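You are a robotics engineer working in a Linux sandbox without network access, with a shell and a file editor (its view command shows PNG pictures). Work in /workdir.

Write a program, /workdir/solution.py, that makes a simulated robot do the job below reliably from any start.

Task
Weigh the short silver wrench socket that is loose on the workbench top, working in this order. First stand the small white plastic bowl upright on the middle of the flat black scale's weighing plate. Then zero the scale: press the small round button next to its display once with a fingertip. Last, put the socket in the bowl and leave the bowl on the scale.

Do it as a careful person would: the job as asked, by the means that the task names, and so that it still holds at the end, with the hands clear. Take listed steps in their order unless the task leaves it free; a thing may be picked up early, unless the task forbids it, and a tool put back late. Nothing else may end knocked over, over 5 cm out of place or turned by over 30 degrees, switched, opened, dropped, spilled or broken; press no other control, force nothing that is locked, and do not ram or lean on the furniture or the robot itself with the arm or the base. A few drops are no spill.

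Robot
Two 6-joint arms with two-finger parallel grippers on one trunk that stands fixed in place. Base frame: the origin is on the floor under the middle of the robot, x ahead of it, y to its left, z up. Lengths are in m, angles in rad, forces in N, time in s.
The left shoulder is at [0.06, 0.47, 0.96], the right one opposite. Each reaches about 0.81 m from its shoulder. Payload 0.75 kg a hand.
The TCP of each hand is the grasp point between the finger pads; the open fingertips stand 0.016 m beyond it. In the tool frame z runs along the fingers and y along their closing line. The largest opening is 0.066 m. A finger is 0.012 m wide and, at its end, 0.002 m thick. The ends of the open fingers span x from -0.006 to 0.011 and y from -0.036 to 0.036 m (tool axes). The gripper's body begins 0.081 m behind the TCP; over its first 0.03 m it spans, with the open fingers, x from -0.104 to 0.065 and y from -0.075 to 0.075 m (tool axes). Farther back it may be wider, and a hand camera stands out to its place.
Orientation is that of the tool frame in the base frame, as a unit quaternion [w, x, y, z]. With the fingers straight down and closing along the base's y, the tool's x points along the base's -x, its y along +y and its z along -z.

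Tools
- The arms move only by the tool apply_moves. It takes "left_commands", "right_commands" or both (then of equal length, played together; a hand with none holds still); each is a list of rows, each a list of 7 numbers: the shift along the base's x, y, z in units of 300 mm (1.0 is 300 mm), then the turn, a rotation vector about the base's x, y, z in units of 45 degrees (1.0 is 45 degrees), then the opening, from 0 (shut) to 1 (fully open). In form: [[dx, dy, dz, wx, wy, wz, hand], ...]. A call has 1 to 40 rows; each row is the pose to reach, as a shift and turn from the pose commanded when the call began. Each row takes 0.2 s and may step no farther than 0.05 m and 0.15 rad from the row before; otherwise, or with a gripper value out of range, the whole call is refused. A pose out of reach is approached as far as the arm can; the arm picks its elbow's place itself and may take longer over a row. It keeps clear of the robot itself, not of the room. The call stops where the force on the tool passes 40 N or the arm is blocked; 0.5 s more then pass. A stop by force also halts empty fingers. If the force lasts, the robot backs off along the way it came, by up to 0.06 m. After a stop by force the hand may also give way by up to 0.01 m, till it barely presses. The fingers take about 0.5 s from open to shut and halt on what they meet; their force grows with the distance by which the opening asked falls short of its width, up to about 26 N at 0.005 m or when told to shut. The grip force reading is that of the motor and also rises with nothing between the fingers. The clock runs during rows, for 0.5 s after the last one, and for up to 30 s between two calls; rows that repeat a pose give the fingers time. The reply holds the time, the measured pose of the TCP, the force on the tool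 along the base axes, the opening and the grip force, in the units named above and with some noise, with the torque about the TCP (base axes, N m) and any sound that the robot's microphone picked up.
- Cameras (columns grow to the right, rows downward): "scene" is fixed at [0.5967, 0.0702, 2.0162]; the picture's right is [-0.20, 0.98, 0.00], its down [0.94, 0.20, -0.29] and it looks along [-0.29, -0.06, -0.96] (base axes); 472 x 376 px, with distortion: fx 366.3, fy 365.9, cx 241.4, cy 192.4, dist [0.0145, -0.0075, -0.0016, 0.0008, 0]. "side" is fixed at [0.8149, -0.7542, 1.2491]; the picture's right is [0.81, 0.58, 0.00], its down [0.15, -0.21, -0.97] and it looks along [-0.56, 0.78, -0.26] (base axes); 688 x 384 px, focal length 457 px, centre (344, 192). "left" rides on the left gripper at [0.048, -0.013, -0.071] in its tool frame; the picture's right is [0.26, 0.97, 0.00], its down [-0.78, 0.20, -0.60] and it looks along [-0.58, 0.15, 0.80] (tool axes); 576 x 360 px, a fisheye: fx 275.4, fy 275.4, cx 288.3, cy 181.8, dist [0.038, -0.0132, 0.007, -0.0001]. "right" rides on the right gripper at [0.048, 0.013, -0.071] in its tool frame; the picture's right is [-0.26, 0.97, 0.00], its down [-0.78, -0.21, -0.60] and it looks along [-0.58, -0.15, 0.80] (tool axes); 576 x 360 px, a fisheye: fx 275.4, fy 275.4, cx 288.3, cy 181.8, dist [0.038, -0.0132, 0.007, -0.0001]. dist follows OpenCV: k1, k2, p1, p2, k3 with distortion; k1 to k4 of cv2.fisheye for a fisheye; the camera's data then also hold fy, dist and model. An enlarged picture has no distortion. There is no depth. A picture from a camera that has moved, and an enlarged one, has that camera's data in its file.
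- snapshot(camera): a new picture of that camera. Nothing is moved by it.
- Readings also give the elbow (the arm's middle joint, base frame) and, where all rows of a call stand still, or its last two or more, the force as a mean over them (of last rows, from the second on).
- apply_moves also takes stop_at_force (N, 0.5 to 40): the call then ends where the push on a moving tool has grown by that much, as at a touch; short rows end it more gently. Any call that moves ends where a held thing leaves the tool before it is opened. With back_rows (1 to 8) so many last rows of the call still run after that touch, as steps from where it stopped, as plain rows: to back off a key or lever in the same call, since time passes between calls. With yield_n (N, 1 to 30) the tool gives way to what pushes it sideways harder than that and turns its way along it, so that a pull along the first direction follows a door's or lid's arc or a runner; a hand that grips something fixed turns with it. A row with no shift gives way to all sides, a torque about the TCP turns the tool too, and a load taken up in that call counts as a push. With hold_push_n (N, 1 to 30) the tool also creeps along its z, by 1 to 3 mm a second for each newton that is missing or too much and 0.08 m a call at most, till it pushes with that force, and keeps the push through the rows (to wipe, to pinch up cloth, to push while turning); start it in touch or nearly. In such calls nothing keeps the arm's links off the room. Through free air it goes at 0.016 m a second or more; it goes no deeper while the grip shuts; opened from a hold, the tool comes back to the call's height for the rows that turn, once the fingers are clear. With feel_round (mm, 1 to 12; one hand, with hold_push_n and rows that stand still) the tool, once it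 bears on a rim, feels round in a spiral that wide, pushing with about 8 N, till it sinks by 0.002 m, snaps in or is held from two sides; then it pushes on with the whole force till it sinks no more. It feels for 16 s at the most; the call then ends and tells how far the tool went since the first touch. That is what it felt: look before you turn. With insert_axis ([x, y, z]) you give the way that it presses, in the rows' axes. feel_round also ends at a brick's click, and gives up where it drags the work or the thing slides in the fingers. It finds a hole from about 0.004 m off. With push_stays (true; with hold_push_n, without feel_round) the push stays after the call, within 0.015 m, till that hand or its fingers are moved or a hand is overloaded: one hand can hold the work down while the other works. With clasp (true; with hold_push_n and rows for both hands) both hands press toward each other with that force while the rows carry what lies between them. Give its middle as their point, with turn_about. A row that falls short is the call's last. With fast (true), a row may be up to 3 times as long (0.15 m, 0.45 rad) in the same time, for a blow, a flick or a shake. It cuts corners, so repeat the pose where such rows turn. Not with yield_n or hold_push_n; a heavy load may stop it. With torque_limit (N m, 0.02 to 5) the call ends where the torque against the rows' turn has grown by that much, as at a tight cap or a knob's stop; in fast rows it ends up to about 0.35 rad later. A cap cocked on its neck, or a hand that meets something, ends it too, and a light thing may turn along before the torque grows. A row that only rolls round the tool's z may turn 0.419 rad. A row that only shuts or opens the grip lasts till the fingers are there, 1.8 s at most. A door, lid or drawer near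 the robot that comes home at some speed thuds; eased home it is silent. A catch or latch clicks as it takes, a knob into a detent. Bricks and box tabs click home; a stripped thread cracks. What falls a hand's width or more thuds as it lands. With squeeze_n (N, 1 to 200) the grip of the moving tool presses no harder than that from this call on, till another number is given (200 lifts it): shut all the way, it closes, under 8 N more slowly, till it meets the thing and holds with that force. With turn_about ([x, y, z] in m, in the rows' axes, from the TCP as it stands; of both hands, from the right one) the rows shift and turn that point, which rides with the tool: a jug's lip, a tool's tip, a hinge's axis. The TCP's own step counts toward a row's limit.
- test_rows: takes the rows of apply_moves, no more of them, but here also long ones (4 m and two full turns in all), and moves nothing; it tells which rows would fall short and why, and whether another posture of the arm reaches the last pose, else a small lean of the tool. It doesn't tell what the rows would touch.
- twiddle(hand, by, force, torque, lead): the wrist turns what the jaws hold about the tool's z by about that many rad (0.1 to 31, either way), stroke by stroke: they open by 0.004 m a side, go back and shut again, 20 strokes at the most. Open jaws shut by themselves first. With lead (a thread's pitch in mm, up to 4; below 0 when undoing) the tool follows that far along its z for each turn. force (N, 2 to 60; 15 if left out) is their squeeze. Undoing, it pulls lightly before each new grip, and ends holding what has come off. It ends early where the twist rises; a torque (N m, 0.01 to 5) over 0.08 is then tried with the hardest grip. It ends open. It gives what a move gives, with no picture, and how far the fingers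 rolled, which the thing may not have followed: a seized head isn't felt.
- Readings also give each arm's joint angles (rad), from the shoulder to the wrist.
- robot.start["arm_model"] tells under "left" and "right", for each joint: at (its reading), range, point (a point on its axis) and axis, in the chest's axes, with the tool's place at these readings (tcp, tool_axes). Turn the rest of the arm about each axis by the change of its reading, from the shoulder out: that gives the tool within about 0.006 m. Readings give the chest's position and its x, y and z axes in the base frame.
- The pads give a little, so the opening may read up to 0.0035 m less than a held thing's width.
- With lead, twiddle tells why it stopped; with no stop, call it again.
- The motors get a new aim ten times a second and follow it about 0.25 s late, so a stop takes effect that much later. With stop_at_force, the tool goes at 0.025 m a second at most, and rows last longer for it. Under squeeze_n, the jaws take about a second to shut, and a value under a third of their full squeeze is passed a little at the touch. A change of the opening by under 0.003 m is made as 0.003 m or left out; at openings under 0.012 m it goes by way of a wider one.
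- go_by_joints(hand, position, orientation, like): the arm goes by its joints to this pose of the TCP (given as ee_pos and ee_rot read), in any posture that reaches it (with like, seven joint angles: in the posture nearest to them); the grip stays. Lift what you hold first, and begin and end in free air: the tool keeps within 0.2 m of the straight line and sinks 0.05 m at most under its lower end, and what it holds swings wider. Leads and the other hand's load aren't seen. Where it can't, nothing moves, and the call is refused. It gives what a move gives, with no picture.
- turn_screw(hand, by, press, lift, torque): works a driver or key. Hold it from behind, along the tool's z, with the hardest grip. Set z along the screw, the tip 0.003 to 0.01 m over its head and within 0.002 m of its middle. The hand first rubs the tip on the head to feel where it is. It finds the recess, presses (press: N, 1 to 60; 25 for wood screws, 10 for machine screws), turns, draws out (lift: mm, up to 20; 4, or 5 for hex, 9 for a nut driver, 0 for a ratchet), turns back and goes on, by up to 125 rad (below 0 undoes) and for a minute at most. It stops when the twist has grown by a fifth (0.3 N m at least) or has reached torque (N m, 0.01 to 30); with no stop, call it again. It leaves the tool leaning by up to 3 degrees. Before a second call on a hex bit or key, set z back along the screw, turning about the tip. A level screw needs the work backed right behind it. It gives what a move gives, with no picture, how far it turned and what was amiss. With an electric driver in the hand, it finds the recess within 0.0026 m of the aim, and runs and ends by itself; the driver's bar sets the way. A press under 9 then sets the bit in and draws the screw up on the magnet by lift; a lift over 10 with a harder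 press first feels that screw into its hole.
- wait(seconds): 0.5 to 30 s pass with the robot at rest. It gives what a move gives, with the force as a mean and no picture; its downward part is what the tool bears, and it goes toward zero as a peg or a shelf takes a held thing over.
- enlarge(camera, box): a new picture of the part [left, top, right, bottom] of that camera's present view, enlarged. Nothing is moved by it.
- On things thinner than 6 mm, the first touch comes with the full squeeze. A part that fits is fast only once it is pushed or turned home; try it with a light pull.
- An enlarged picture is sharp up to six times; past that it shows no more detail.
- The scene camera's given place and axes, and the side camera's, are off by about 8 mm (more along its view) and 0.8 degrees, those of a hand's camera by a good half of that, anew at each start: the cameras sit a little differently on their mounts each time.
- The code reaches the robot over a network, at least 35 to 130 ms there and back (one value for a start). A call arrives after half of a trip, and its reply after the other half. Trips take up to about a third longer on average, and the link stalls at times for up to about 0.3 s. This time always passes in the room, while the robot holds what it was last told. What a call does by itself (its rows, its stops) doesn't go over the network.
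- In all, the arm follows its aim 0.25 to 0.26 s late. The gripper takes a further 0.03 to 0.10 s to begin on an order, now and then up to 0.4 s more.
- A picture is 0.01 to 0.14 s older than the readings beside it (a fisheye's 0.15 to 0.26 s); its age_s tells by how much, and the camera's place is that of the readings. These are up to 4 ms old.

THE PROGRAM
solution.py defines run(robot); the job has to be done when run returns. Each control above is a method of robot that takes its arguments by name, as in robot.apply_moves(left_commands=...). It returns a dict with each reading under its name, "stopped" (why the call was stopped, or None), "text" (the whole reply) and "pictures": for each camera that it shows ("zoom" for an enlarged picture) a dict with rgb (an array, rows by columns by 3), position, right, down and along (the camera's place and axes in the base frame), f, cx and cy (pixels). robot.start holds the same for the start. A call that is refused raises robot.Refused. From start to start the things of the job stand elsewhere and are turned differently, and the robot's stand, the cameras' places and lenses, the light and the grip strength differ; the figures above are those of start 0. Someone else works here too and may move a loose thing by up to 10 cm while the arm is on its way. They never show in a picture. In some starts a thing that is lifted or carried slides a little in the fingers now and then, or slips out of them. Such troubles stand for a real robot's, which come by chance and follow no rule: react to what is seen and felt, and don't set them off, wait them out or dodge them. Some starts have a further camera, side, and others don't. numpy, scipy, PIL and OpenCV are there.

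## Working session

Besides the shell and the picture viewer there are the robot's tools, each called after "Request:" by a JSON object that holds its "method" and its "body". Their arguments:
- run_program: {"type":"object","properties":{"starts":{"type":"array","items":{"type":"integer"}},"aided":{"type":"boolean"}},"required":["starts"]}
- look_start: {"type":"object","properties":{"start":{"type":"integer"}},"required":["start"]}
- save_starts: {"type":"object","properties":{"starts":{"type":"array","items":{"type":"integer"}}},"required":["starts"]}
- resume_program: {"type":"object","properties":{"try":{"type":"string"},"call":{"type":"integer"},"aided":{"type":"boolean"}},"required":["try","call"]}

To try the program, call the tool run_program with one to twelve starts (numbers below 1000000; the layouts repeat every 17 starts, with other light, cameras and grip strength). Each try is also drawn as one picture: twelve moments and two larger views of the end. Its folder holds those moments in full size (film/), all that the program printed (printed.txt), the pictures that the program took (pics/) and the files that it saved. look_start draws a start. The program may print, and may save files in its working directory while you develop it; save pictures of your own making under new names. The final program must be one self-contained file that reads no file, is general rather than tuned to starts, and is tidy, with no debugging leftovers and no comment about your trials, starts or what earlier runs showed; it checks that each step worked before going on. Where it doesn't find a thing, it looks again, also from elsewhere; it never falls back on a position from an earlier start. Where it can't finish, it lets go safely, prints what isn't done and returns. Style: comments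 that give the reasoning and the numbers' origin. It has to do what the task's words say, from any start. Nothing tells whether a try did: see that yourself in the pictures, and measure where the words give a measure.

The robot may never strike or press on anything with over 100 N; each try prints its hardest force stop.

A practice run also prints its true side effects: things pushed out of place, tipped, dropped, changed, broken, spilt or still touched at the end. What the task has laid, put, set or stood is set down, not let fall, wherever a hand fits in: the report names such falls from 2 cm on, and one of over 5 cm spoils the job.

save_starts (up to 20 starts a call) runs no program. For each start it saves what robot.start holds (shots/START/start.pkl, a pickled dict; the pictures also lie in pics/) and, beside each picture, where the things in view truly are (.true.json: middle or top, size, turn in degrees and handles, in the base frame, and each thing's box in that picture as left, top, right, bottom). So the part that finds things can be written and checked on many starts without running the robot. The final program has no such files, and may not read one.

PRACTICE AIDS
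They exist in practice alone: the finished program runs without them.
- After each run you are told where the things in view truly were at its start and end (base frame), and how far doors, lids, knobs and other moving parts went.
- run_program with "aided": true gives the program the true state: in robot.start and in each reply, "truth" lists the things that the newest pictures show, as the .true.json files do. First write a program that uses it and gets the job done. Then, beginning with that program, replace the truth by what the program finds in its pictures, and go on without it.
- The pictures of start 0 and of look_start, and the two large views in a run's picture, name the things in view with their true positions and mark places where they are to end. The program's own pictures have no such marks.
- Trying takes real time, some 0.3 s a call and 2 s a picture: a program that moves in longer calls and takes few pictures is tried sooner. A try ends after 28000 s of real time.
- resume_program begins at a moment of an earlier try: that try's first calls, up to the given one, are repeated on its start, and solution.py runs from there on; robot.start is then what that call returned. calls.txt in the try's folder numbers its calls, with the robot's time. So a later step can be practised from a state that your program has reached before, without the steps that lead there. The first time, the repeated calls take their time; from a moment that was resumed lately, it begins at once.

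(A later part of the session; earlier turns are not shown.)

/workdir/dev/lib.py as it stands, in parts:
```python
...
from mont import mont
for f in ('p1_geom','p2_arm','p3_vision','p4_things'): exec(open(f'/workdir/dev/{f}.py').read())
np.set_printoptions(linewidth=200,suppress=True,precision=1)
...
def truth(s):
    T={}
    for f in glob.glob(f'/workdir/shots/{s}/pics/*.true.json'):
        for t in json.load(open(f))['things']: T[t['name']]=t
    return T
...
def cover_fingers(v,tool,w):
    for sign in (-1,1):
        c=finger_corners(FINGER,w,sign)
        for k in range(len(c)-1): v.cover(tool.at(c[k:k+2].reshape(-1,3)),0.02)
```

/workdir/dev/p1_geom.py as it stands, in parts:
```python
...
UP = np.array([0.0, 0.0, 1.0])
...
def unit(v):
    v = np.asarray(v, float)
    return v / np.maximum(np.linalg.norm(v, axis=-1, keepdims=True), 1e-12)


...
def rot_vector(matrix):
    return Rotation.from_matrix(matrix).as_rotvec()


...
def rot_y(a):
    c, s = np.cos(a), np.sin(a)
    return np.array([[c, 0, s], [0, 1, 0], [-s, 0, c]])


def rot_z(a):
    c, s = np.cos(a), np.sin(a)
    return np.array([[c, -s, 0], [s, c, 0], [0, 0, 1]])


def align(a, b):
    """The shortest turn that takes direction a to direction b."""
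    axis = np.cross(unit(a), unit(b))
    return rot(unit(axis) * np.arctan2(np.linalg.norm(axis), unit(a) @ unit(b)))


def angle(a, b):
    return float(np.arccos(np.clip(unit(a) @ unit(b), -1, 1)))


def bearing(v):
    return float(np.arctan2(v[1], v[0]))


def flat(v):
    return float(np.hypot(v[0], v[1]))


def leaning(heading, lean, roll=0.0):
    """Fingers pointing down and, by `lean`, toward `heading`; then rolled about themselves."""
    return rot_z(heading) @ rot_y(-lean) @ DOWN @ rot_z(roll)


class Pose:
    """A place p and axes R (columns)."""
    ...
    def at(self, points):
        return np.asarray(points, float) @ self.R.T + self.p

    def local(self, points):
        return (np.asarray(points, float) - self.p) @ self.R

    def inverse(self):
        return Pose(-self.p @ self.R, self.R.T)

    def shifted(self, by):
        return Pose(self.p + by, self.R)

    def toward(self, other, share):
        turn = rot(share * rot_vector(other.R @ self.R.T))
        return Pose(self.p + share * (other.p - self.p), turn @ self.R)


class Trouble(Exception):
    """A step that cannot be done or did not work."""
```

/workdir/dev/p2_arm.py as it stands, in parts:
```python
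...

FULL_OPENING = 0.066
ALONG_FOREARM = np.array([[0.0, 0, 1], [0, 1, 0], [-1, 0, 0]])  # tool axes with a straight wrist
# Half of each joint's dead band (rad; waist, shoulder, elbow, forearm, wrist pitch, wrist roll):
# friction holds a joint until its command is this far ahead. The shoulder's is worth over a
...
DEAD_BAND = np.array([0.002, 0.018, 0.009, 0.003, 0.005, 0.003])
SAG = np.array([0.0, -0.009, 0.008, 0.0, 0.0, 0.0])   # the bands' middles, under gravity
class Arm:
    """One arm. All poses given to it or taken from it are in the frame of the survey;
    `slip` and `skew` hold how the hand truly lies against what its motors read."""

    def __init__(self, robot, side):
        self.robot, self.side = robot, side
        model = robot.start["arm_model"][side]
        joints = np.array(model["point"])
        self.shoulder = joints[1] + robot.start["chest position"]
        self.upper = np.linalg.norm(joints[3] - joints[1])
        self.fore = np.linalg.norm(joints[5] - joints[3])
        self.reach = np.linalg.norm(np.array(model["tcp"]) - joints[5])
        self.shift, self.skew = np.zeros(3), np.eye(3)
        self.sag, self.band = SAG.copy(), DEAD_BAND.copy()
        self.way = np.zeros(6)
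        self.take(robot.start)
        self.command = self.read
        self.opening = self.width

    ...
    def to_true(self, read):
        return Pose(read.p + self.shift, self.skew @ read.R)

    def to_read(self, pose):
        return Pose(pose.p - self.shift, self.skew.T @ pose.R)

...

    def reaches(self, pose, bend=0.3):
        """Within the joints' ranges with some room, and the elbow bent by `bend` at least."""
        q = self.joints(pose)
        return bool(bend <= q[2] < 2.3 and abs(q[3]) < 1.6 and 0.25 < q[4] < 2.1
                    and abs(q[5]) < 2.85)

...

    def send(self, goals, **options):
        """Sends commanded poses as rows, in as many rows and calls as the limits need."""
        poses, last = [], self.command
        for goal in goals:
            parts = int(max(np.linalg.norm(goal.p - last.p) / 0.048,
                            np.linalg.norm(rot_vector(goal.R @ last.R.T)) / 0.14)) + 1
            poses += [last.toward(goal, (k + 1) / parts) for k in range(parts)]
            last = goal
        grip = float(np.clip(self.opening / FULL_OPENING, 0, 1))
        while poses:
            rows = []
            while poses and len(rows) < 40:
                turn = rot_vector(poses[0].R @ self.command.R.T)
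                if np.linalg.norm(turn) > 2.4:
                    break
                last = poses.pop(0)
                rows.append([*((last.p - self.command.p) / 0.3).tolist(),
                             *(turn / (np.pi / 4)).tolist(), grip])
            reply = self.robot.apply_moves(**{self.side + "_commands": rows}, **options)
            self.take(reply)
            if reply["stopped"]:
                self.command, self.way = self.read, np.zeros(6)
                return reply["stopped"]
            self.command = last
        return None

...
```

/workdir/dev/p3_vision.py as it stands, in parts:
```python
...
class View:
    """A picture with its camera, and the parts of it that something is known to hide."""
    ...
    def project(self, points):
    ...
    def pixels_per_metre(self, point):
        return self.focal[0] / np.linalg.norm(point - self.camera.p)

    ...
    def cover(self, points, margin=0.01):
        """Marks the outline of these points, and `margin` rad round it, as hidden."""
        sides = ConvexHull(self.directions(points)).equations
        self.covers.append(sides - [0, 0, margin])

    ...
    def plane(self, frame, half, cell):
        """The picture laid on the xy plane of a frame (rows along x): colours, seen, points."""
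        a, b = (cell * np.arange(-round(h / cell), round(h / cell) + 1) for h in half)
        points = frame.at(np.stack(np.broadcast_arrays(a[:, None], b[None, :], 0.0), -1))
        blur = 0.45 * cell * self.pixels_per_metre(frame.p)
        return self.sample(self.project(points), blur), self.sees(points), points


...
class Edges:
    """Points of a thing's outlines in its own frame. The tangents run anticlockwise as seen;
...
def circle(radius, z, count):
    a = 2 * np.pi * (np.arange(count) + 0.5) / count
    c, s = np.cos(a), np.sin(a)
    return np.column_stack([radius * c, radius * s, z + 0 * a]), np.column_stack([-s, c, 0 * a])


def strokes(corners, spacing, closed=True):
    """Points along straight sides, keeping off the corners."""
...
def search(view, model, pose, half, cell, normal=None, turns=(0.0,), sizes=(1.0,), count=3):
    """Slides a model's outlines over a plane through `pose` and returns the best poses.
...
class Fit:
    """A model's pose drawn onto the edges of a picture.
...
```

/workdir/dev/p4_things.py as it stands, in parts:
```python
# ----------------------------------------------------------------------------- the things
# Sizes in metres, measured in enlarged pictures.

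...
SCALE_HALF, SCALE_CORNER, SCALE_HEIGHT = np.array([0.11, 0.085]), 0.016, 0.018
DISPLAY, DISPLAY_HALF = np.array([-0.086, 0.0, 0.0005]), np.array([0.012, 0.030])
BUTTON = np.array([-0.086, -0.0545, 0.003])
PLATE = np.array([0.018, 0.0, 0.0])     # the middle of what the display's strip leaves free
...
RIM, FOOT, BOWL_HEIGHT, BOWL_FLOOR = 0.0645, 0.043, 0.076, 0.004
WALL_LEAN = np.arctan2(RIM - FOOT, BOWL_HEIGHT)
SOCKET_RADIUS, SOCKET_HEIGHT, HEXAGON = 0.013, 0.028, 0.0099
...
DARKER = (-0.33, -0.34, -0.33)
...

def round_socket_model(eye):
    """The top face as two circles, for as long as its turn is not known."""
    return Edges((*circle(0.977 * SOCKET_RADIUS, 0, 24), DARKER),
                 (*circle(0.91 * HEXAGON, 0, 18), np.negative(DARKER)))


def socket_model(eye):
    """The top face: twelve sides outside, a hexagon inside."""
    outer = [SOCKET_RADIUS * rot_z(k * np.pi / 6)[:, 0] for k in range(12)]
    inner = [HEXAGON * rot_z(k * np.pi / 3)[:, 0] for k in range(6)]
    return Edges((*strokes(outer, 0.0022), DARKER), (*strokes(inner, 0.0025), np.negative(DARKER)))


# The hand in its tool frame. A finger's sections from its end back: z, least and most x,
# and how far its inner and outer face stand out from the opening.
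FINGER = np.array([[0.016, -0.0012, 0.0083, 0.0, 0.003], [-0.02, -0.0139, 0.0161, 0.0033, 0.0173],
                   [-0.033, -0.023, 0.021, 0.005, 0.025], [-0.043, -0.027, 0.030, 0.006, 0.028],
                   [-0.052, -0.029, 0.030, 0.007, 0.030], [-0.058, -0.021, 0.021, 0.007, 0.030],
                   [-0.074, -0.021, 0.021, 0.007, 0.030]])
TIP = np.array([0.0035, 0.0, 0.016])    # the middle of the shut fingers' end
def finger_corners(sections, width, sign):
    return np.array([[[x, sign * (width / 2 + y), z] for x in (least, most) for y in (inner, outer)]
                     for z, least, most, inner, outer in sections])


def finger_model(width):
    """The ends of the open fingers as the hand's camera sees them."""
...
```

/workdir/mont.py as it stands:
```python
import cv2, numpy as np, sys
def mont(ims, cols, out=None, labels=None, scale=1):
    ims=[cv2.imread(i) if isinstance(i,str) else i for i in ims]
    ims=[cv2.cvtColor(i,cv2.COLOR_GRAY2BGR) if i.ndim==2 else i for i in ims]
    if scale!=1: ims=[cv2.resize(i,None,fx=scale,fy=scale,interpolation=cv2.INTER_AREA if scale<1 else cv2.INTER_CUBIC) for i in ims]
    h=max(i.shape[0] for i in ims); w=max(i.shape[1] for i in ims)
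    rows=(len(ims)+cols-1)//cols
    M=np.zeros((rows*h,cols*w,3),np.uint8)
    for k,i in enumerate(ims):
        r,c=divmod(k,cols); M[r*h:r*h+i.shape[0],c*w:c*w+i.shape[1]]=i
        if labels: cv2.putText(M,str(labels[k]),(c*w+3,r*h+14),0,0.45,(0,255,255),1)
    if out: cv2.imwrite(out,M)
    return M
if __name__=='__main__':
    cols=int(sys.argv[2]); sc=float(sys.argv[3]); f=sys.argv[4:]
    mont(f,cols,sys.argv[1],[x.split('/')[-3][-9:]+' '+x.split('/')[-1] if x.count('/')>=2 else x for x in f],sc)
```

```bash
cd /workdir/dev; python - <<'E'
s=open('p2_arm.py').read()
s=s.replace("`slip` and `skew`","`shift` and `skew`")
a=s.index("    def reaches(self"); b=s.index("    def send(self")
s=s[:a]+'''    def wrist(self, pose):
        """The wrist's centre, from the shoulder."""
        read = self.to_read(pose)
        return read.p - self.reach * read.R[:, 2] - self.shoulder

    def reaches(self, pose):
        """Within the joints' ranges with some room, and the elbow not quite straight."""
        q = self.joints(pose)
        return bool(0.2 <= q[2] < 2.4 and abs(q[3]) < 1.6 and 0.25 < q[4] < 2.1
                    and abs(q[5]) < 2.8)

    def strain(self, pose):
        """A cost for planning: the last centimetres of reach and a twisted wrist are avoided."""
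        q = self.joints(pose)
        return (20 * max(0.0, np.linalg.norm(self.wrist(pose)) - EASY_SPAN)
                + 0.3 * abs(q[3]) + 0.1 * abs(q[5]))

    def above(self, pose, height):
        """That much higher, and drawn back as far as the reach asks."""
        wrist = self.wrist(pose)
        span = max(np.linalg.norm(wrist), EASY_SPAN)
        out = min(flat(wrist), np.sqrt(max(span ** 2 - (wrist[2] + height) ** 2, 0.01)))
        return pose.shifted(unit(wrist * [1, 1, 0]) * (out - flat(wrist)) + height * UP)

    def follow(self, path, touching=False):
        """Runs through joint values, a row each. In free air, what is left over at the end
        corrects the sag; in touch it is the thing's doing and teaches nothing."""
        first = turned = self.inverse(self.read)
        goals = []
        for q in path:
            moves = np.abs(q - turned) > 0.002
            self.way = np.where(moves, np.sign(q - turned), self.way)
            turned = np.where(moves, q, turned)
            sent = q - self.sag + self.way * DEAD_BAND
            sent[2] = max(sent[2], 0.08)
            goals.append(self.forward(sent))
        self.send(goals)
        if not touching:
            now = self.inverse(self.read)
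            lag = now - self.inverse(self.command)
            surprise = np.where((now - first) * self.way > 0.003,
                                lag - (self.sag - self.way * DEAD_BAND), 0.0)
            self.sag = np.clip(self.sag + surprise, -0.05, 0.05)

    def send(self, goals):
        """Sends commanded poses as rows, in as many rows and calls as the limits need."""
        poses, last = [], self.command
        for goal in goals:
            parts = int(last.distance(goal) / 0.042) + 1
            poses += [last.toward(goal, (k + 1) / parts) for k in range(parts)]
            last = goal
        grip = float(np.clip(self.opening / FULL_OPENING, 0, 1))
        while poses:
            rows = []
            while poses and len(rows) < 40:
                turn = rot_vector(poses[0].R @ self.command.R.T)
                if np.linalg.norm(turn) > 2.4:
                    break
                last = poses.pop(0)
                rows.append([*((last.p - self.command.p) / 0.3).tolist(),
                             *(turn / (np.pi / 4)).tolist(), grip])
            reply = self.robot.apply_moves(**{self.side + "_commands": rows})
            self.take(reply)
            if reply["stopped"]:
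                self.command, self.way = self.read, np.zeros(6)
                raise Trouble(f"the {self.side} arm was stopped: {reply['stopped']}")
            self.command = last

    def glide(self, poses, step, touching=False):
        """Along poses by about `step` metres a row, starting and ending gently."""
        gone = np.cumsum([0] + [a.distance(b) + 1e-9 for a, b in zip(poses, poses[1:])])
        t = np.linspace(0, 1, int(1.3 * gone[-1] / step) + 3)[1:]
        marks = gone[-1] * (t - 0.3 * np.sin(2 * np.pi * t) / (2 * np.pi))
        joints = np.array([self.joints(pose) for pose in poses])
        self.follow(np.column_stack([np.interp(marks, gone, q) for q in joints.T]), touching)

    def line(self, goal, step=0.012, touching=False):
        start = self.pose
        self.glide([start.toward(goal, s) for s in np.linspace(0, 1, 9)], step, touching)

    def settle(self, goal, within=0.002):
        """Takes out what the friction has left of the way to a pose."""
        for _ in range(2):
            if np.linalg.norm(goal.p - self.pose.p) > within:
                self.follow([self.joints(goal)] * 2)

    def grip(self, opening):
        self.opening = opening
        self.send([self.command] * 2)
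'''
s=s.replace("self.sag, self.band = SAG.copy(), DEAD_BAND.copy()\n        self.way = np.zeros(6)","self.sag, self.way = SAG.copy(), np.zeros(6)")
s=s.replace("FULL_OPENING = 0.066\n","FULL_OPENING = 0.066\nEASY_SPAN = 0.58    # shoulder to wrist; the straight arm's is 0.606\n")
open('p2_arm.py','w').write(s)
s=open('p1_geom.py').read()
s=s.replace('''    def toward(self''','''    def distance(self, other):
        """In metres, a radian counting as 0.3 m: about the ratio of a row's two limits."""
        return max(np.linalg.norm(other.p - self.p), 0.3 * np.linalg.norm(rot_vector(other.R @ self.R.T)))

    def toward(self''')
open('p1_geom.py','w').write(s)
s=open('p4_things.py').read()
a=s.index("def socket_model"); b=s.index("# The hand in its tool frame")
s=s[:a]+'''BOWL_POINTS = np.vstack([circle(RIM, 0, 24)[0], circle(FOOT, -BOWL_HEIGHT, 24)[0]])
SOCKET_POINTS = np.vstack([circle(SOCKET_RADIUS, z, 12)[0] for z in (0, -SOCKET_HEIGHT)])


class Kind:
    """A thing to look for: its model, radius and height, and how closely its outline is known."""

    def __init__(self, name, model, radius, height, tolerance, turns=(0.0,)):
        self.name, self.model, self.radius, self.height = name, model, radius, height
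        self.tolerance, self.turns = tolerance, turns

    def locate(self, view, guess, half, tilt=0.02, depth=0.02, match=0.75, seen=0.35):
        """The best fit within `half` of a guess, whose tilt (rad) and height (m) may be off
        by about so much. None unless that share of the outline is seen and matches."""
        share = depth / np.linalg.norm(guess.p - view.camera.p)
        sizes = 1 + share * np.linspace(-1, 1, 2 * int(share / 0.04 + 0.5) + 1) if share > 0.02 else [1]
        cell = max(1.5 * self.tolerance, 0.8 / view.pixels_per_metre(guess.p), half / 90)
        fits = [Fit(view, self.model, pose, 5 * self.tolerance, self.tolerance, (max(depth, 0.01), tilt))
                for pose in search(view, self.model, guess, (half, half), cell, UP, self.turns, sizes, 5)]
        fits = [fit for fit in fits if fit.match >= match and fit.seen >= seen]
        return max(fits, key=lambda fit: fit.score).pose if fits else None


SCALE = Kind("scale", scale_model, 0.14, SCALE_HEIGHT, 0.0012, (-0.05, 0.0, 0.05))
BOWL = Kind("bowl", bowl_model, RIM, BOWL_HEIGHT, 0.0015)
SOCKET = Kind("socket", socket_model, SOCKET_RADIUS, SOCKET_HEIGHT, 0.0006)


def shows_zero(view, scale):
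    """Whether the display reads "0 g"; None where it cannot be read."""
    rgb, seen, _ = view.plane(Pose(scale.at(DISPLAY), scale.R), DISPLAY_HALF - 0.0015, 0.0004)
    grey = rgb.mean(axis=2)
    ink = grey < 0.5 * (np.percentile(grey, 75) + np.percentile(grey, 2))
    columns, count = ndimage.label(ink.sum(axis=0) >= 4)
    if not seen.all() or not 0.05 < ink.mean() < 0.45 or count < 2:
        return None
    digits = ink[:, np.argmax(columns == 2):]      # the "g" comes first, seen from the right
    rows, columns = (np.flatnonzero(digits.sum(axis=k) >= 3) for k in (1, 0))
    if len(rows) == 0 or len(columns) == 0:
        return None
    digits = digits[rows[0]:rows[-1] + 1, columns[0]:columns[-1] + 1]
    height, width = digits.shape
    # A lone nought is narrower than high, with a hollow through most of its height.
    hollow = not digits[height // 4:height - height // 4, width // 2].any()
    return bool(0.5 * height < width < 0.9 * height and hollow)


'''+s[b:]
s=s.replace('''def round_socket_model(eye):
    """The top face as two circles, for as long as its turn is not known."""
    return Edges((*circle(0.977 * SOCKET_RADIUS, 0, 24), DARKER),
                 (*circle(0.91 * HEXAGON, 0, 18), np.negative(DARKER)))''','''def socket_model(eye):
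    """The top face as a bright ring; its hexagon is near enough to a circle."""
    return Edges((*circle(SOCKET_RADIUS, 0, 24), DARKER),
                 (*circle(0.91 * HEXAGON, 0, 18), np.negative(DARKER)))''')
s+='''

def hand_points(side, width):
    """Points 4 mm apart on those edges of a hand that can meet something first."""
    camera = 0.015 if side == "right" else -0.015
    wires = [finger_corners(FINGER, width, sign)[:, k] for sign in (-1, 1) for k in (1, 3)]
    wires += [[[x, -0.078, z], [x, 0.078, z]] for x in (-0.019, 0, 0.019) for z in (-0.074, -0.102)]
    wires += [[[x, -0.03, -0.098], [x, 0.03, -0.098]] for x in (-0.036, 0.036)]
    wires += [[[0.02, y, -0.084], [0.046, y, -0.081], [0.057, y, -0.071], [0.068, y, -0.083]]
              for y in (camera - 0.008, camera + 0.008)]        # the hand's camera
    wires += [[[-0.037, y, -0.118], [-0.06, y, -0.12], [-0.105, y, -0.099], [-0.115, y, -0.122]]
              for y in (-0.028, 0, 0.028)]                      # the box on the back of the hand
    return np.vstack([np.vstack([wire, strokes(wire, 0.004, closed=False)[0]]) for wire in wires])
'''
open('p4_things.py','w').write(s)
E
cat > p5_room.py <<'E'


# ----------------------------------------------------------------------------- the room

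# Where things are looked for: the part of a standing-height bench that the arms can reach.
REACHABLE, REACHABLE_HALF = np.array([0.55, 0.0, 0.9]), (0.3, 0.65)
CADDY_WALL, CADDY_HANDLE = 0.11, 0.19   # heights of the red tool caddy, the one tall neighbour
CLUTTER = 0.035                         # hammers, pliers and the socket are lower than this


class Room:
    """Where things are, as the scene camera has it. Its frame is the frame of the survey."""

    def __init__(self, robot):
        self.robot = robot
        self.hands = [Hand(robot, side, self) for side in ("left", "right")]
        self.whole = View(robot.start["pictures"]["scene"])
        self.scale = self.bowl = self.caddy = None
        self.bench = REACHABLE[2]

    def view(self, about=None, half=None):
        """A new picture from above: all of it, or enlarged to `half` metres round a point."""
        if about is None:
            view = self.whole = View(self.robot.snapshot(camera="scene")["pictures"]["scene"])
        else:
            limit = np.array(self.whole.rgb.shape[1::-1])
            size = min(2 * half * self.whole.pixels_per_metre(about), limit.min())
            corner = np.clip(self.whole.project(about) - size / 2, 0, limit - size)
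            box = [int(v) for v in (*corner, *(corner + size))]
            view = View(self.robot.enlarge(camera="scene", box=box)["pictures"]["zoom"])
        for hand in self.hands:
            hand.hide(view)
        return view

    def on_scale(self, point, margin=0.0):
        return self.scale is not None and np.all(
            np.abs(self.scale.local(point)[:2]) < SCALE_HALF + margin)

    def top(self, kind, point):
        """How high the top of such a thing is when it stands there."""
        return self.bench + kind.height + (
            SCALE_HEIGHT if kind is not SCALE and self.on_scale(point) else 0.0)

    def stood(self, kind, pose, eye):
        """Size tells distance to a few per cent only, so a thing is slid along the line of
        sight until it stands upright on what is under it."""
        p = eye + (pose.p - eye) * (self.top(kind, pose.p) - eye[2]) / (pose.p[2] - eye[2])
        return Pose(p, rot_z(bearing(pose.R[:, 0])))

    def check(self, kind, guess, half=0.03):
        """A close look for a thing round a guess."""
        view = self.view(guess.p, kind.radius + half + 0.02)
        return kind.locate(view, guess, half)

    def find(self, kind, guess=None):
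        """Looks where the thing was, and then at the likeliest places of the whole bench."""
        pose = guess and self.check(kind, guess)
        if pose is None:
            view = self.view()
            turns = np.radians(np.arange(0, 360, 10)) if kind is SCALE else (0.0,)
            sizes = (0.94, 1.0, 1.06) if kind is SCALE else (1.0,)
            middle = Pose([*REACHABLE[:2], self.bench + kind.height])
            cell = np.clip(kind.radius / 20, 0.002, 0.006)
            for guess in search(view, kind.model, middle, REACHABLE_HALF, cell, UP, turns, sizes, 4):
                pose = self.check(kind, guess, 0.015)
                if pose is not None:
                    break
        if pose is None:
            return None
        if kind is SCALE and self.scale is None:
            self.bench = pose.p[2] - SCALE_HEIGHT
        return self.stood(kind, pose, self.whole.camera.p)

    def map_caddy(self):
        """The caddy's footprint is what looks red both at bench height and at its wall's top."""
        view, red, anywhere = self.view(), True, False
        for height in (0.0, CADDY_WALL):
            rgb, seen, points = view.plane(Pose([*REACHABLE[:2], self.bench + height]), (0.5, 0.8), 0.005)
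            here = seen & (rgb[..., 0] > 2.2 * rgb[..., 1]) & (rgb[..., 0] - rgb[..., 1] > 100)
            here = ndimage.binary_fill_holes(ndimage.binary_closing(here, iterations=3))
            red, anywhere = red & (here | ~seen), anywhere | here
        parts, count = ndimage.label(ndimage.binary_opening(red & anywhere, iterations=4))
        if count:
            cells = points[parts == 1 + np.argmax(np.bincount(parts.ravel())[1:])][:, :2]
            self.caddy = ConvexHull(cells).equations

    def gap(self, points, clutter=0.0):
        """How far each point is from the bench, the scale, the caddy and the standing bowl."""
        height = points[..., 2] - self.bench
        gap = height - clutter
        if self.scale is not None:
            p = self.scale.local(points)
            gap = np.minimum(gap, np.maximum((np.abs(p[..., :2]) - SCALE_HALF).max(-1), p[..., 2]))
        if self.caddy is not None:
            outside = (points[..., :2] @ self.caddy[:, :2].T + self.caddy[:, 2]).max(-1)
            gap = np.minimum(gap, np.maximum(outside, height - CADDY_WALL))
            gap = np.minimum(gap, np.maximum(outside + 0.07, height - CADDY_HANDLE))
        if self.bowl is not None:
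            gap = np.minimum(gap, wall_gap(self.bowl.local(points)))
        return gap


def wall_gap(points):
    """The distance of points in the bowl's frame from its wall, which is 3 mm thick."""
    p = np.stack([np.hypot(points[..., 0], points[..., 1]) - RIM + 0.0015, points[..., 2]], -1)
    wall = np.array([FOOT - RIM, -BOWL_HEIGHT])
    along = np.clip(p @ wall / (wall @ wall), 0, 1)
    return np.linalg.norm(p - along[..., None] * wall, axis=-1) - 0.0015


class Hand(Arm):
    """An arm with its camera, its shape and what it holds."""

    def __init__(self, robot, side, room):
        super().__init__(robot, side)
        self.room = room
        self.mount = None               # the camera in the tool frame
        self.load = np.empty((0, 3))    # points of the held thing in the tool frame
        self.origin = None              # where that was gripped

    def points(self, width=None):
        width = max(self.width, self.opening) if width is None else width
        return np.vstack([hand_points(self.side, width), self.load])

    def hide(self, view):
        """Marks what this arm hides from the scene camera."""
        tool, q = self.pose, self.inverse(self.read)
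        points = hand_points(self.side, self.width)
        for part in (points[:, 0] > -0.04, (points[:, 0] < -0.03) & (points[:, 2] < -0.08)):
            view.cover(tool.at(points[part]))
        base = self.shoulder + self.shift
        elbow = base + self.upper * (rot_z(q[0]) @ rot_y(-q[1]))[:, 0]
        links = [base, elbow, base + self.wrist(tool), tool.at([0, 0, -0.12])]
        ball = 0.04 * unit(list(itertools.product((-1, 1), repeat=3)))
        for a, b in zip(links, links[1:]):
            view.cover(np.vstack([a + ball, b + ball]))

    def picture(self):
        self.take(self.robot.wait(seconds=0.5))     # the picture lags the arm by a quarter second
        return self.robot.snapshot(camera=self.side)["pictures"][self.side]

    def calibrate(self, picture):
        """The camera sits up to a centimetre off its given place; the open fingers show where."""
        given = self.read.inverse() @ View.given(picture)
        view, model, tool = View(picture, given), finger_model(self.width), Pose([0, 0, 0])
        guesses = search(view, model, tool, (0.014, 0.014), 0.0007, sizes=np.linspace(0.86, 1.14, 8), count=5)
        fit = max((Fit(view, model, guess, 0.002, 0.0004, (0.005, 0.008), tool) for guess in guesses),
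                  key=lambda fit: fit.score)
        self.mount = fit.pose.inverse() @ given
        return fit.match > 0.85

    def view(self):
        view = View(self.picture(), None)
        view.camera = self.pose @ self.mount
        for sign in (-1, 1):
            corners = self.pose.at(finger_corners(FINGER, self.width, sign))
            for section in zip(corners, corners[1:]):
                view.cover(np.vstack(section), 0.02)
        return view

    def adjust(self, seen, known, kind):
        """Takes the difference between a thing as this hand saw it and as it is known to stand
        for the hand's own error. Of round things only the tilt counts; the socket is too small."""
        turn = (known.R @ seen.R.T if kind is SCALE
                else align(seen.R[:, 2], known.R[:, 2]) if kind is BOWL else np.eye(3))
        tool = self.pose.p
        self.skew = turn @ self.skew
        self.shift = self.shift + known.p - (tool + turn @ (seen.p - tool))

    def clearance(self, pose, width=None):
        return float(self.room.gap(pose.at(self.points(width))).min())

    def travel(self, goal, step=0.035):
        """To a pose by the joints' direct way, lifted to the lowest level that keeps 3 cm
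        clear of everything; near the ends it keeps what clearance they have."""
        start, points = self.pose, self.points()
        first, last = self.joints(start), self.joints(goal)
        direct = [self.to_true(self.forward(q)) for q in np.linspace(first, last, 25)]
        direct[0], direct[-1] = start, goal

        def gaps(path):
            return np.array([self.room.gap(pose.at(points), CLUTTER).min() for pose in path])

        ends = gaps([start, goal])
        for level in min(start.p[2], goal.p[2]) + np.arange(0, 0.3, 0.015):
            path = [start, *(self.above(pose, max(0.0, level - pose.p[2])) for pose in direct), goal]
            wanted = np.min([np.full(len(path), 0.03)] + [
                gap + 0.4 * np.array([flat(pose.p - end.p) for pose in path])
                for gap, end in zip(ends, (start, goal))], axis=0)
            if np.all(gaps(path) > wanted - 0.003):
                return self.glide(path, step)
        raise Trouble(f"the {self.side} arm has no clear way")

    def park(self, outward=0.0):
        """High up in front of its own shoulder, out of the scene camera's way."""
        heading = outward * np.sign(self.shoulder[1])
        goal = self.to_true(Pose(self.shoulder + rot_z(heading) @ [0.2, 0, 0.2], leaning(heading, 0)))
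        if self.pose.distance(goal) > 0.03:
            self.travel(goal)
E
cat > p6_job.py <<'E'


# ----------------------------------------------------------------------------- the job

# The fingers' inner faces spread by 5 degrees. The bowl hangs against the inner one,
# so it stays level if the hand leans by that much more than the wall.
PINCH_LEAN, PINCH_DEPTH = WALL_LEAN + np.radians(5), 0.018
CENTRED = 0.010     # the plate leaves 27 mm round the bowl's foot; a third of that counts as middle


def pinch(around, along, sign):
    """A hand's pose in the bowl's frame when it pinches the rim at the bearing `around`,
    leaning by `along` in the rim's direction, with its camera to one side or the other."""
    out, forward, _ = rot_z(around).T
    closing = sign * (np.cos(PINCH_LEAN) * out - np.sin(PINCH_LEAN) * UP)
    fingers = np.sin(along) * forward - np.cos(along) * (np.sin(PINCH_LEAN) * out + np.cos(PINCH_LEAN) * UP)
    R = np.column_stack([np.cross(closing, fingers), closing, fingers])
    tip = (RIM - 0.0015) * out - PINCH_DEPTH * (np.sin(WALL_LEAN) * out + np.cos(WALL_LEAN) * UP)
    return Pose(tip - R @ TIP, R)


def backed(pose, by):
    return pose.shifted(-by * pose.R[:, 2])


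def cheapest(options, what):
    """Of (cost, ...) options, all but the cost of the cheapest."""
    best = min(options, key=lambda option: option[0], default=None)
    if best is None:
        raise Trouble(f"no hand can {what}")
    return best[1:]


class Job:
    def __init__(self, robot):
        self.room = Room(robot)
        self.hands = self.room.hands
        self.robot = robot
        self.socket = None

    # ---- looking

    def survey(self):
        for hand in self.hands:
            good = hand.width > 0.06 and hand.calibrate(self.robot.start["pictures"][hand.side])
            hand.opening = FULL_OPENING
            for outward in (0.0, -0.4, 0.4):
                hand.park(outward)
                good = good or hand.calibrate(hand.picture())
                if good:
                    break
            hand.park()
        self.room.scale = self.find(SCALE, None)
        self.room.map_caddy()

    def find(self, kind, guess):
        pose = self.room.find(kind, guess)
        if pose is None:
            for hand in self.hands:
                hand.park(0.6)
            pose = self.room.find(kind, guess)
        if pose is None:
            raise Trouble(f"the {kind.name} is not to be seen")
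        return pose

    def sight(self, hand, kind, known, half):
        """Looks at a thing with the hand's camera, and corrects the hand by it."""
        view = hand.view()
        if kind is not BOWL and self.room.bowl is not None:
            view.cover(self.room.bowl.at(BOWL_POINTS), 0.04)
        seen = kind.locate(view, known, half, tilt=0.06, depth=0.4 * half)
        if seen is None:
            raise Trouble(f"the {kind.name} is not where it was")
        hand.adjust(seen, known, kind)
        return view

    # ---- first step: the bowl onto the plate

    def on_plate(self, hand, taken):
        """The bowl's pose on the plate, turned with the arm that brings it from `taken`."""
        p = self.room.scale.at(PLATE) + BOWL_HEIGHT * UP
        return Pose(p, rot_z(bearing(p - hand.shoulder) - bearing(taken.p - hand.shoulder)) @ taken.R)

    def pinches(self, hands, bowl, like=None):
        for hand in hands:
            stand = self.on_plate(hand, bowl)
            points = hand_points(hand.side, 0.05)
            for around, along, sign in itertools.product(
                    np.radians(np.arange(0, 360, 15)), np.radians(np.arange(-40, 41, 10)), (-1, 1)):
                grasp = pinch(around, along, sign)
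                take, leave = bowl @ grasp, stand @ grasp
                if not all(hand.reaches(pose) for pose in (leave, take, backed(take, 0.08))):
                    continue
                if min(self.room.gap(pose.at(points)).min() for pose in (take, leave)) < 0.006:
                    continue
                # Upright fingers hold best, and the camera sees most from the high side.
                cost = 3 * abs(along) - take.R[2, 0] + hand.strain(take) + hand.strain(leave)
                yield cost + (10 * take.distance(like) if like else 0), hand, take

    def carry_bowl(self, bowl):
        room = self.room
        hand, take = cheapest(self.pinches(self.hands, bowl), "carry the bowl to the plate")
        hand.opening = FULL_OPENING
        hand.travel(backed(take, 0.08))
        self.sight(hand, BOWL, bowl, 0.05)
        hand, take = cheapest(self.pinches([hand], bowl, take), "carry the bowl to the plate")
        hand.opening = 0.055
        hand.line(backed(take, 0.04))
        self.sight(hand, BOWL, bowl, 0.02)
        hand.line(take, 0.008)
        hand.settle(take, 0.003)
        hand.grip(0.0)
        if not 0.0015 < hand.width < 0.009:     # the wall reads 4 to 5 mm
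            raise Trouble("the fingers missed the bowl's rim")
        held, stand = hand.pose.inverse() @ bowl, self.on_plate(hand, bowl)
        hand.load, hand.origin, room.bowl = held.at(BOWL_POINTS), hand.pose, None

        hand.line(hand.above(hand.pose, 0.035), 0.008)
        held = self.in_hand(hand, BOWL, held)
        hand.travel(hand.above(stand @ held.inverse(), 0.02), 0.025)
        held = self.in_hand(hand, BOWL, held)
        leave = stand @ held.inverse()
        hand.line(leave.shifted(0.008 * UP), 0.006)
        hand.settle(leave.shifted(0.008 * UP))
        hand.line(leave.shifted(-0.002 * UP), 0.004, touching=True)
        room.bowl = stand
        self.release(hand, 0.03)
        hand.line(backed(hand.pose, 0.06))
        hand.opening = FULL_OPENING
        hand.park()

    def in_hand(self, hand, kind, held):
        """How the thing lies in the fingers now: it may have slid."""
        view = hand.view()
        if hand.width < 0.0015:
            raise Trouble(f"the {kind.name} slipped out")
        seen = kind.locate(view, hand.pose @ held, 0.015, tilt=0.08, depth=0.008, match=0.7, seen=0.25)
        if seen is not None:
            held = hand.pose.inverse() @ seen
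        hand.load = held.at(BOWL_POINTS if kind is BOWL else SOCKET_POINTS)
        return held

    def release(self, hand, opening):
        hand.load, hand.origin = np.empty((0, 3)), None
        hand.grip(opening)

    def off_centre(self):
        return flat(self.room.bowl.p - self.room.scale.at(PLATE))

    def stand_bowl(self):
        room = self.room
        for _ in range(4):
            room.scale = self.find(SCALE, room.scale)
            room.bowl = self.find(BOWL, room.bowl)
            if self.off_centre() < CENTRED:
                return
            self.carry_bowl(room.bowl)
        raise Trouble("the bowl does not come to stand in the middle of the plate")

    # ---- second step: the button

    def presses(self):
        scale = self.room.scale
        button = scale.at(BUTTON)
        for hand in self.hands:
            heading, points = bearing(button - hand.shoulder), hand_points(hand.side, 0.0)
            for lean, turn in itertools.product(np.radians(np.arange(5, 46, 5)),
                                                np.radians(np.arange(-180, 180, 15))):
                # With no turn the camera is outside the display's edge and reads it.
                R = leaning(heading, lean, heading - bearing(scale.R[:, 0]) + turn)
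                press = Pose(button - R @ TIP, R)
                if (hand.reaches(press) and hand.reaches(hand.above(press, 0.06))
                        and self.room.gap(press.at(points[points[:, 2] < -0.01])).min() > 0.012):
                    yield 2 * lean + abs(turn) + hand.strain(press), hand, press

    def zero_scale(self):
        room = self.room
        hand, press = cheapest(self.presses(), "reach the button")
        hand.opening = 0.0
        hand.travel(hand.above(press, 0.06))
        self.sight(hand, SCALE, room.scale, 0.05)
        for depth in (0.005, 0.008, 0.011):
            hand.line(press.shifted(0.02 * UP))
            if shows_zero(self.sight(hand, SCALE, room.scale, 0.015), room.scale):
                break
            hand.line(press.shifted(0.007 * UP), 0.005)
            hand.settle(press.shifted(0.007 * UP))
            # The button travels 2 mm; the arm's give turns the rest into some 1.7 N a millimetre.
            hand.line(press.shifted(-depth * UP), 0.004, touching=True)
            hand.line(press.shifted(0.03 * UP), 0.008)
            if shows_zero(self.sight(hand, SCALE, room.scale, 0.015), room.scale) is not False:
                break
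        else:
            raise Trouble("the display does not go to zero")
        hand.line(hand.above(hand.pose, 0.04))
        hand.opening = FULL_OPENING
        hand.park()

    # ---- third step: the socket into the bowl

    def grasps(self, hand, socket, overlap=0.012):
        heading, points = bearing(socket.p - hand.shoulder), hand_points(hand.side, 0.05)
        for lean, roll in itertools.product(np.radians(np.arange(5, 46, 5)),
                                            np.radians(np.arange(-90, 91, 15))):
            R = leaning(heading, lean, roll)
            take = Pose(socket.p - (overlap - 0.003) * UP - R @ (TIP - [0, 0, 0.003]), R)
            if hand.reaches(take) and self.room.gap(take.at(points[points[:, 2] < 0])).min() > 0.01:
                yield 2 * abs(lean - 0.25) + abs(roll) + hand.strain(take), hand, take

    def drops(self, hand, load):
        """Ways to hold the socket in the bowl. The farther the bowl, the more the hand must
        lean to reach it, and the sooner it meets the rim."""
        bowl = self.room.bowl
        heading, points = bearing(bowl.p - hand.shoulder), hand_points(hand.side, 0.034)
        floor = bowl.at([0, 0, BOWL_FLOOR - BOWL_HEIGHT])
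        for lean, ahead in itertools.product(np.radians(np.arange(10, 47, 2)), np.arange(0, 0.021, 0.005)):
            R = leaning(heading, lean)
            turned = load @ R.T
            foot = np.r_[turned.mean(axis=0)[:2], turned[:, 2].min()]
            for fall in np.arange(0, 0.045, 0.002):
                pose = Pose(floor + ahead * rot_z(heading)[:, 0] + fall * UP - foot, R)
                if not hand.reaches(pose):
                    break
                gap = self.room.gap(pose.at(points)).min()
                if gap > 0.004:
                    yield fall + 0.5 * max(0.0, 0.01 - gap) + 0.05 * ahead + 0.002 * hand.strain(pose), pose, fall
                    if gap > 0.01:
                        break

    def take_socket(self, hand, take, socket):
        hand.opening = FULL_OPENING
        hand.travel(hand.above(backed(take, 0.04), 0.04))
        self.sight(hand, SOCKET, socket, 0.04)
        hand.line(hand.above(backed(take, 0.02), 0.012))
        self.sight(hand, SOCKET, socket, 0.015)
        hand.opening = 0.05
        hand.line(take, 0.006)
        hand.settle(take)
        hand.grip(0.0)
        if not 0.018 < hand.width < 0.036:
            raise Trouble("the fingers missed the socket")
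        held = hand.pose.inverse() @ socket
        hand.load, hand.origin = held.at(SOCKET_POINTS), hand.pose
        hand.line(hand.above(hand.pose, 0.02), 0.008)
        return self.in_hand(hand, SOCKET, held)

    def put_socket(self, hand, held):
        room = self.room
        leave, fall = cheapest(self.drops(hand, hand.load), "reach into the bowl")
        hand.travel(hand.above(leave, BOWL_HEIGHT + 0.015 - fall), 0.03)
        self.sight(hand, BOWL, room.bowl, 0.04)
        self.in_hand(hand, SOCKET, held)
        leave, fall = cheapest(self.drops(hand, hand.load), "reach into the bowl")
        hand.line(hand.above(leave, 0.015), 0.01)
        hand.settle(hand.above(leave, 0.015))
        hand.line(leave, 0.004, touching=True)
        self.release(hand, hand.width + 0.008)
        hand.line(hand.above(hand.pose, 0.09), 0.01)
        hand.opening = FULL_OPENING
        hand.park()

    def weigh_socket(self):
        socket = self.socket = self.find(SOCKET, self.socket)
        hand, take = cheapest(itertools.chain(*(self.grasps(hand, socket) for hand in self.hands)),
                              "reach the socket")
        self.put_socket(hand, self.take_socket(hand, take, socket))

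    # ---- keeping order

    def retire(self):
        """Sets down what a hand still holds where it was taken, and clears the hands away."""
        for hand in self.hands:
            if hand.origin is not None and hand.width > 0.0015:
                hand.travel(hand.above(hand.origin, 0.02))
                hand.line(hand.origin, 0.005, touching=True)
            if hand.pose.p[2] < self.room.bench + 0.15:
                self.release(hand, min(hand.width + 0.02, FULL_OPENING))
                hand.line(hand.above(hand.pose, 0.06))
            self.release(hand, FULL_OPENING)
            hand.park()

    def insist(self, step, tries=4):
        for _ in range(tries - 1):
            try:
                return step()
            except Trouble as trouble:
                print(f"Trying again: {trouble}.")
                self.retire()
        return step()


def run(robot):
    job = Job(robot)
    steps = [("finding the scale", job.survey), ("standing the bowl on the scale", job.stand_bowl),
             ("zeroing the scale", job.zero_scale), ("putting the socket in the bowl", job.weigh_socket)]
    for done, (_, step) in enumerate(steps):
        try:
            job.insist(step)
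        except (Trouble, robot.Refused) as trouble:
            print(f"Not done: {', '.join(name for name, _ in steps[done:])} ({trouble}).")
            job.retire()
            return
    print("Done: the socket is in the bowl on the zeroed scale.")
E
cat > dbg.py <<'E'


# ---- DEV WRAPPER
import pickle, traceback, time, os
_OUT=open('log.txt','w'); _T={}; _N=[0]; _clock=[0]; _VIEWS=[]
np.set_printoptions(linewidth=200,suppress=True,precision=1)
def say(*a): _OUT.write('%5.1f '%_clock[0]+' '.join(str(x) for x in a)+'\n'); _OUT.flush()
_print=print
def print(*a): say('PRINT',*a); _print(*a)
class _R:
    def __init__(s,r): s.r=r; s.start=r.start; s.Refused=r.Refused; s.note(r.start)
    def note(s,d):
        for t in d.get('truth') or []: _T[t['name']]=t
        _clock[0]=d.get('clock',_clock[0])
    def __getattr__(s,n):
        f=getattr(s.r,n)
        def g(**k):
            d=f(**k); s.note(d); _N[0]+=1
            if d.get('stopped') or 'short' in d['text'] or 'sound' in d['text']: say('CALL',_N[0],n,d.get('stopped'),[l for l in d['text'].split('\n') if 'short' in l or 'sound' in l])
            for p in (d.get('pictures') or {}).values(): p['call']=_N[0]; p['truth']=dict(_T); _VIEWS.append(p)
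            return d
        return g
def _truth(kind):
    t=_T.get({'bowl':'plastic bowl','socket':'socket','scale':'parts scale'}[kind.name])
    return None if t is None else (np.array(t['centre'])+[0,0,kind.height/2],t.get('tilt'))
_fits=[]; _Fi=Fit.__init__
def _fi(s,*a,**k): _Fi(s,*a,**k); _fits.append(s)
Fit.__init__=_fi
_loc=Kind.locate; _LOC=[]
def _locate(s,view,guess,half,*a,**k):
    del _fits[:]; r=_loc(s,view,guess,half,*a,**k); t=_truth(s)
    F=sorted(_fits,key=lambda f:-f.score); f=next((f for f in F if f.pose is r),F[0])
    say('  locate#%d'%_N[0],s.name,'hand' if view.model=='fisheye' else 'scene','OK' if r else 'NONE','seen %.2f match %.2f'%(f.seen,f.match),'-guess',(f.pose.p-guess.p)*1e3,'tilt %.1f'%np.degrees(angle(f.pose.R[:,2],UP)),*(('-true',(f.pose.p-t[0])*1e3,t[1]) if t else ()))
    im=view.rgb[:,:,::-1].astype(np.uint8).copy()
    if hasattr(f,'marks'):
        for p,h in zip(view.project(f.pose.at(f.marks[3])),f.marks[1]): cv2.circle(im,tuple(np.rint(p*8).astype(int).tolist()),10,(0,255,0) if h else (0,0,255),-1,cv2.LINE_AA,3)
    cv2.imwrite('fit_%03d_%s.jpg'%(_N[0],s.name),im)
    _LOC.append(dict(call=_N[0],kind=s.name,camera=(view.camera.p,view.camera.R),covers=list(view.covers),guess=(guess.p,guess.R),half=half,a=a,k=k,found=r and (r.p,r.R)))
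    return r
Kind.locate=_locate
def _wrap(c,n,after):
    f=getattr(c,n)
    def g(s,*a,**k):
        r=f(s,*a,**k); after(s,r,*a,**k); return r
    setattr(c,n,g)
def _qd(s,g):
    q=s.joints(g); return 'lean %.0f bend %.2f'%(np.degrees(angle(g.R[:,2],-UP)),q[2])
_wrap(Arm,'glide',lambda s,r,p,step,touching=False: say('  move#%d'%_N[0],s.side[0],'to',p[-1].p*1e3,_qd(s,p[-1]),'err',(s.pose.p-p[-1].p)*1e3,'top %.3f'%max(x.p[2] for x in p),'F',s.force,'w %.4f'%s.width))
_wrap(Arm,'settle',lambda s,r,g,*a: say('  settle',(s.pose.p-g.p)*1e3))
_wrap(Arm,'grip',lambda s,r,o: say('  grip',o,s.width))
_wrap(Hand,'calibrate',lambda s,r,p: say('calib',s.side,r,'%.2f'%max(f.match for f in _fits[-5:])))
_wrap(Hand,'adjust',lambda s,r,*a: say('  adjust',s.side[0],s.shift*1e3,np.degrees(rot_vector(s.skew))))
_wrap(Room,'find',lambda s,r,k,g=None: say('find',k.name,r and r.p*1e3))
_wrap(Room,'map_caddy',lambda s,r: say('caddy',s.caddy is not None and (s.scale.p[:2]@s.caddy[:,:2].T+s.caddy[:,2]).max()*1e3))
_wrap(Job,'off_centre',lambda s,r: say('off centre %.1f'%(r*1e3),(s.room.bowl.p-s.room.scale.at(PLATE))[:2]*1e3))
_sz=shows_zero
def shows_zero(v,s): r=_sz(v,s); say('  zero?',r); return r
_ch=cheapest
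def cheapest(o,w):
    t=time.time(); r=_ch(o,w); say('plan',w,[x.side if isinstance(x,Hand) else round(float(x),4) for x in r if not isinstance(x,Pose)],'%.1fs'%(time.time()-t)); return r
_run=run
def run(robot):
    try: _run(_R(robot))
    except Exception: print(traceback.format_exc())
    say('END',_N[0],'calls',len(_VIEWS),'pictures')
    pickle.dump((_VIEWS,_LOC),open('views.pkl','wb'))
E
cat > build.sh <<'E'
#!/bin/sh
cd /workdir/dev; cat p1_geom.py p2_arm.py p3_vision.py p4_things.py p5_room.py p6_job.py "$@" > ../solution.py; python -m pyflakes ../solution.py 2>/dev/null | head; python -c "import ast;ast.parse(open('../solution.py').read())"
E
chmod +x build.sh; ./build.sh dbg.py
sed -i "s/'p4_things')/'p4_things','p5_room','p6_job')/" lib.py
cat > t3.py <<'E'
from lib import *
np.set_printoptions(precision=3)
for s in (0,5):
    L=pickle.load(open(f'../runs/007_start{s}/log.pkl','rb')); d0=start(s); mount=calibrate(d0,'right'); T=truth(s)
    sc=Pose(np.array(T['parts scale']['centre'])+[0,0,.009])
    for d in L[8:13]:
        tool=Pose(*d['read']); v=View(d['raw'],tool@mount); cover_fingers(v,tool,d['width']); p=SCALE.locate(v,sc,0.03,0.06,0.012)
        print(d['tag'],p and shows_zero(v,p))
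for s in (1,6):
    D=pickle.load(open(f'../runs/006_start{s}/views.pkl','rb')); T=D['T']; v=View(D['scale']); p=SCALE.locate(v,Pose(np.array(T['parts scale']['centre'])+[0,0,.009]),0.03); print(p.p,shows_zero(v,p))
class Rb:
    def snapshot(s,camera): return s.start
for s in range(20):
    r=Rb(); r.start=start(s); room=Room(r); T=truth(s); room.map_caddy(); sc=np.array(T['parts scale']['centre'])
    g=np.stack(np.meshgrid(np.arange(0,.5,.005),np.arange(-.4,.4,.005),indexing='ij'),-1); ins=g[((g+sc[:2])@room.caddy[:,:2].T+room.caddy[:,2]).max(-1)<0]
    print(s,ins.min(0),ins.max(0),len(ins),len(room.caddy))
E
python t3.py
```

```text
btn60open False
btn60 False
btn20 False
pressed False
after True
btn60open False
btn60 False
btn20 False
pressed False
after True
[ 0.477 -0.059  0.915] True
[0.471 0.082 0.899] True
0 [ 0.15 -0.21] [0.38 0.18] 2837 15
1 [ 0.16 -0.21] [0.44 0.19] 3440 17
2 [ 0.15 -0.21] [0.295 0.185] 1931 16
3 [ 0.14 -0.22] [0.365 0.175] 3017 17
4 [ 0.15 -0.22] [0.315 0.18 ] 2233 14
5 [ 0.16 -0.21] [0.38 0.19] 3300 17
6 [ 0.15 -0.22] [0.335 0.17 ] 2313 14
7 [ 0.145 -0.195] [0.36  0.205] 3372 16
8 [ 0.175 -0.275] [0.34  0.115] 1940 13
9 [ 0.165 -0.185] [0.305 0.195] 1860 13
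10 [ 0.13 -0.21] [0.345 0.195] 2871 14
11 [ 0.175 -0.215] [0.385 0.185] 3074 14
12 [ 0.16  -0.215] [0.38 0.19] 3325 17
13 [ 0.15 -0.21] [0.295 0.185] 2088 15
14 [ 0.17 -0.21] [0.31 0.19] 2026 15
15 [ 0.16  -0.205] [0.285 0.195] 1925 13Traceback (most recent call last):
  File "/workdir/dev/t3.py", line 15, in <module>
    g=np.stack(np.meshgrid(np.arange(0,.5,.005),np.arange(-.4,.4,.005),indexing='ij'),-1); ins=g[((g+sc[:2])@room.caddy[:,:2].T+room.caddy[:,2]).max(-1)<0]
                                                                                                             ~~~~~~~~~~^^^^^^
TypeError: 'NoneType' object is not subscriptable
```

```bash
cd /workdir/dev; cat > t4.py <<'E'
from lib import *
ims=[]
for s in (16,8,17,18,19,2):
    v=View(start(s)['pictures']['scene']); rgb=v.rgb
    m=(rgb[..., 0] > 2.2 * rgb[..., 1]) & (rgb[..., 0] - rgb[..., 1] > 100)
    im=rgb[:,:,::-1].astype(np.uint8).copy(); e=m&~ndimage.binary_erosion(m); im[e]=(255,255,0); ims.append(im)
mont(ims,3,'../m.png',None,1)
E
python t4.py
```

```text
(no output)
```

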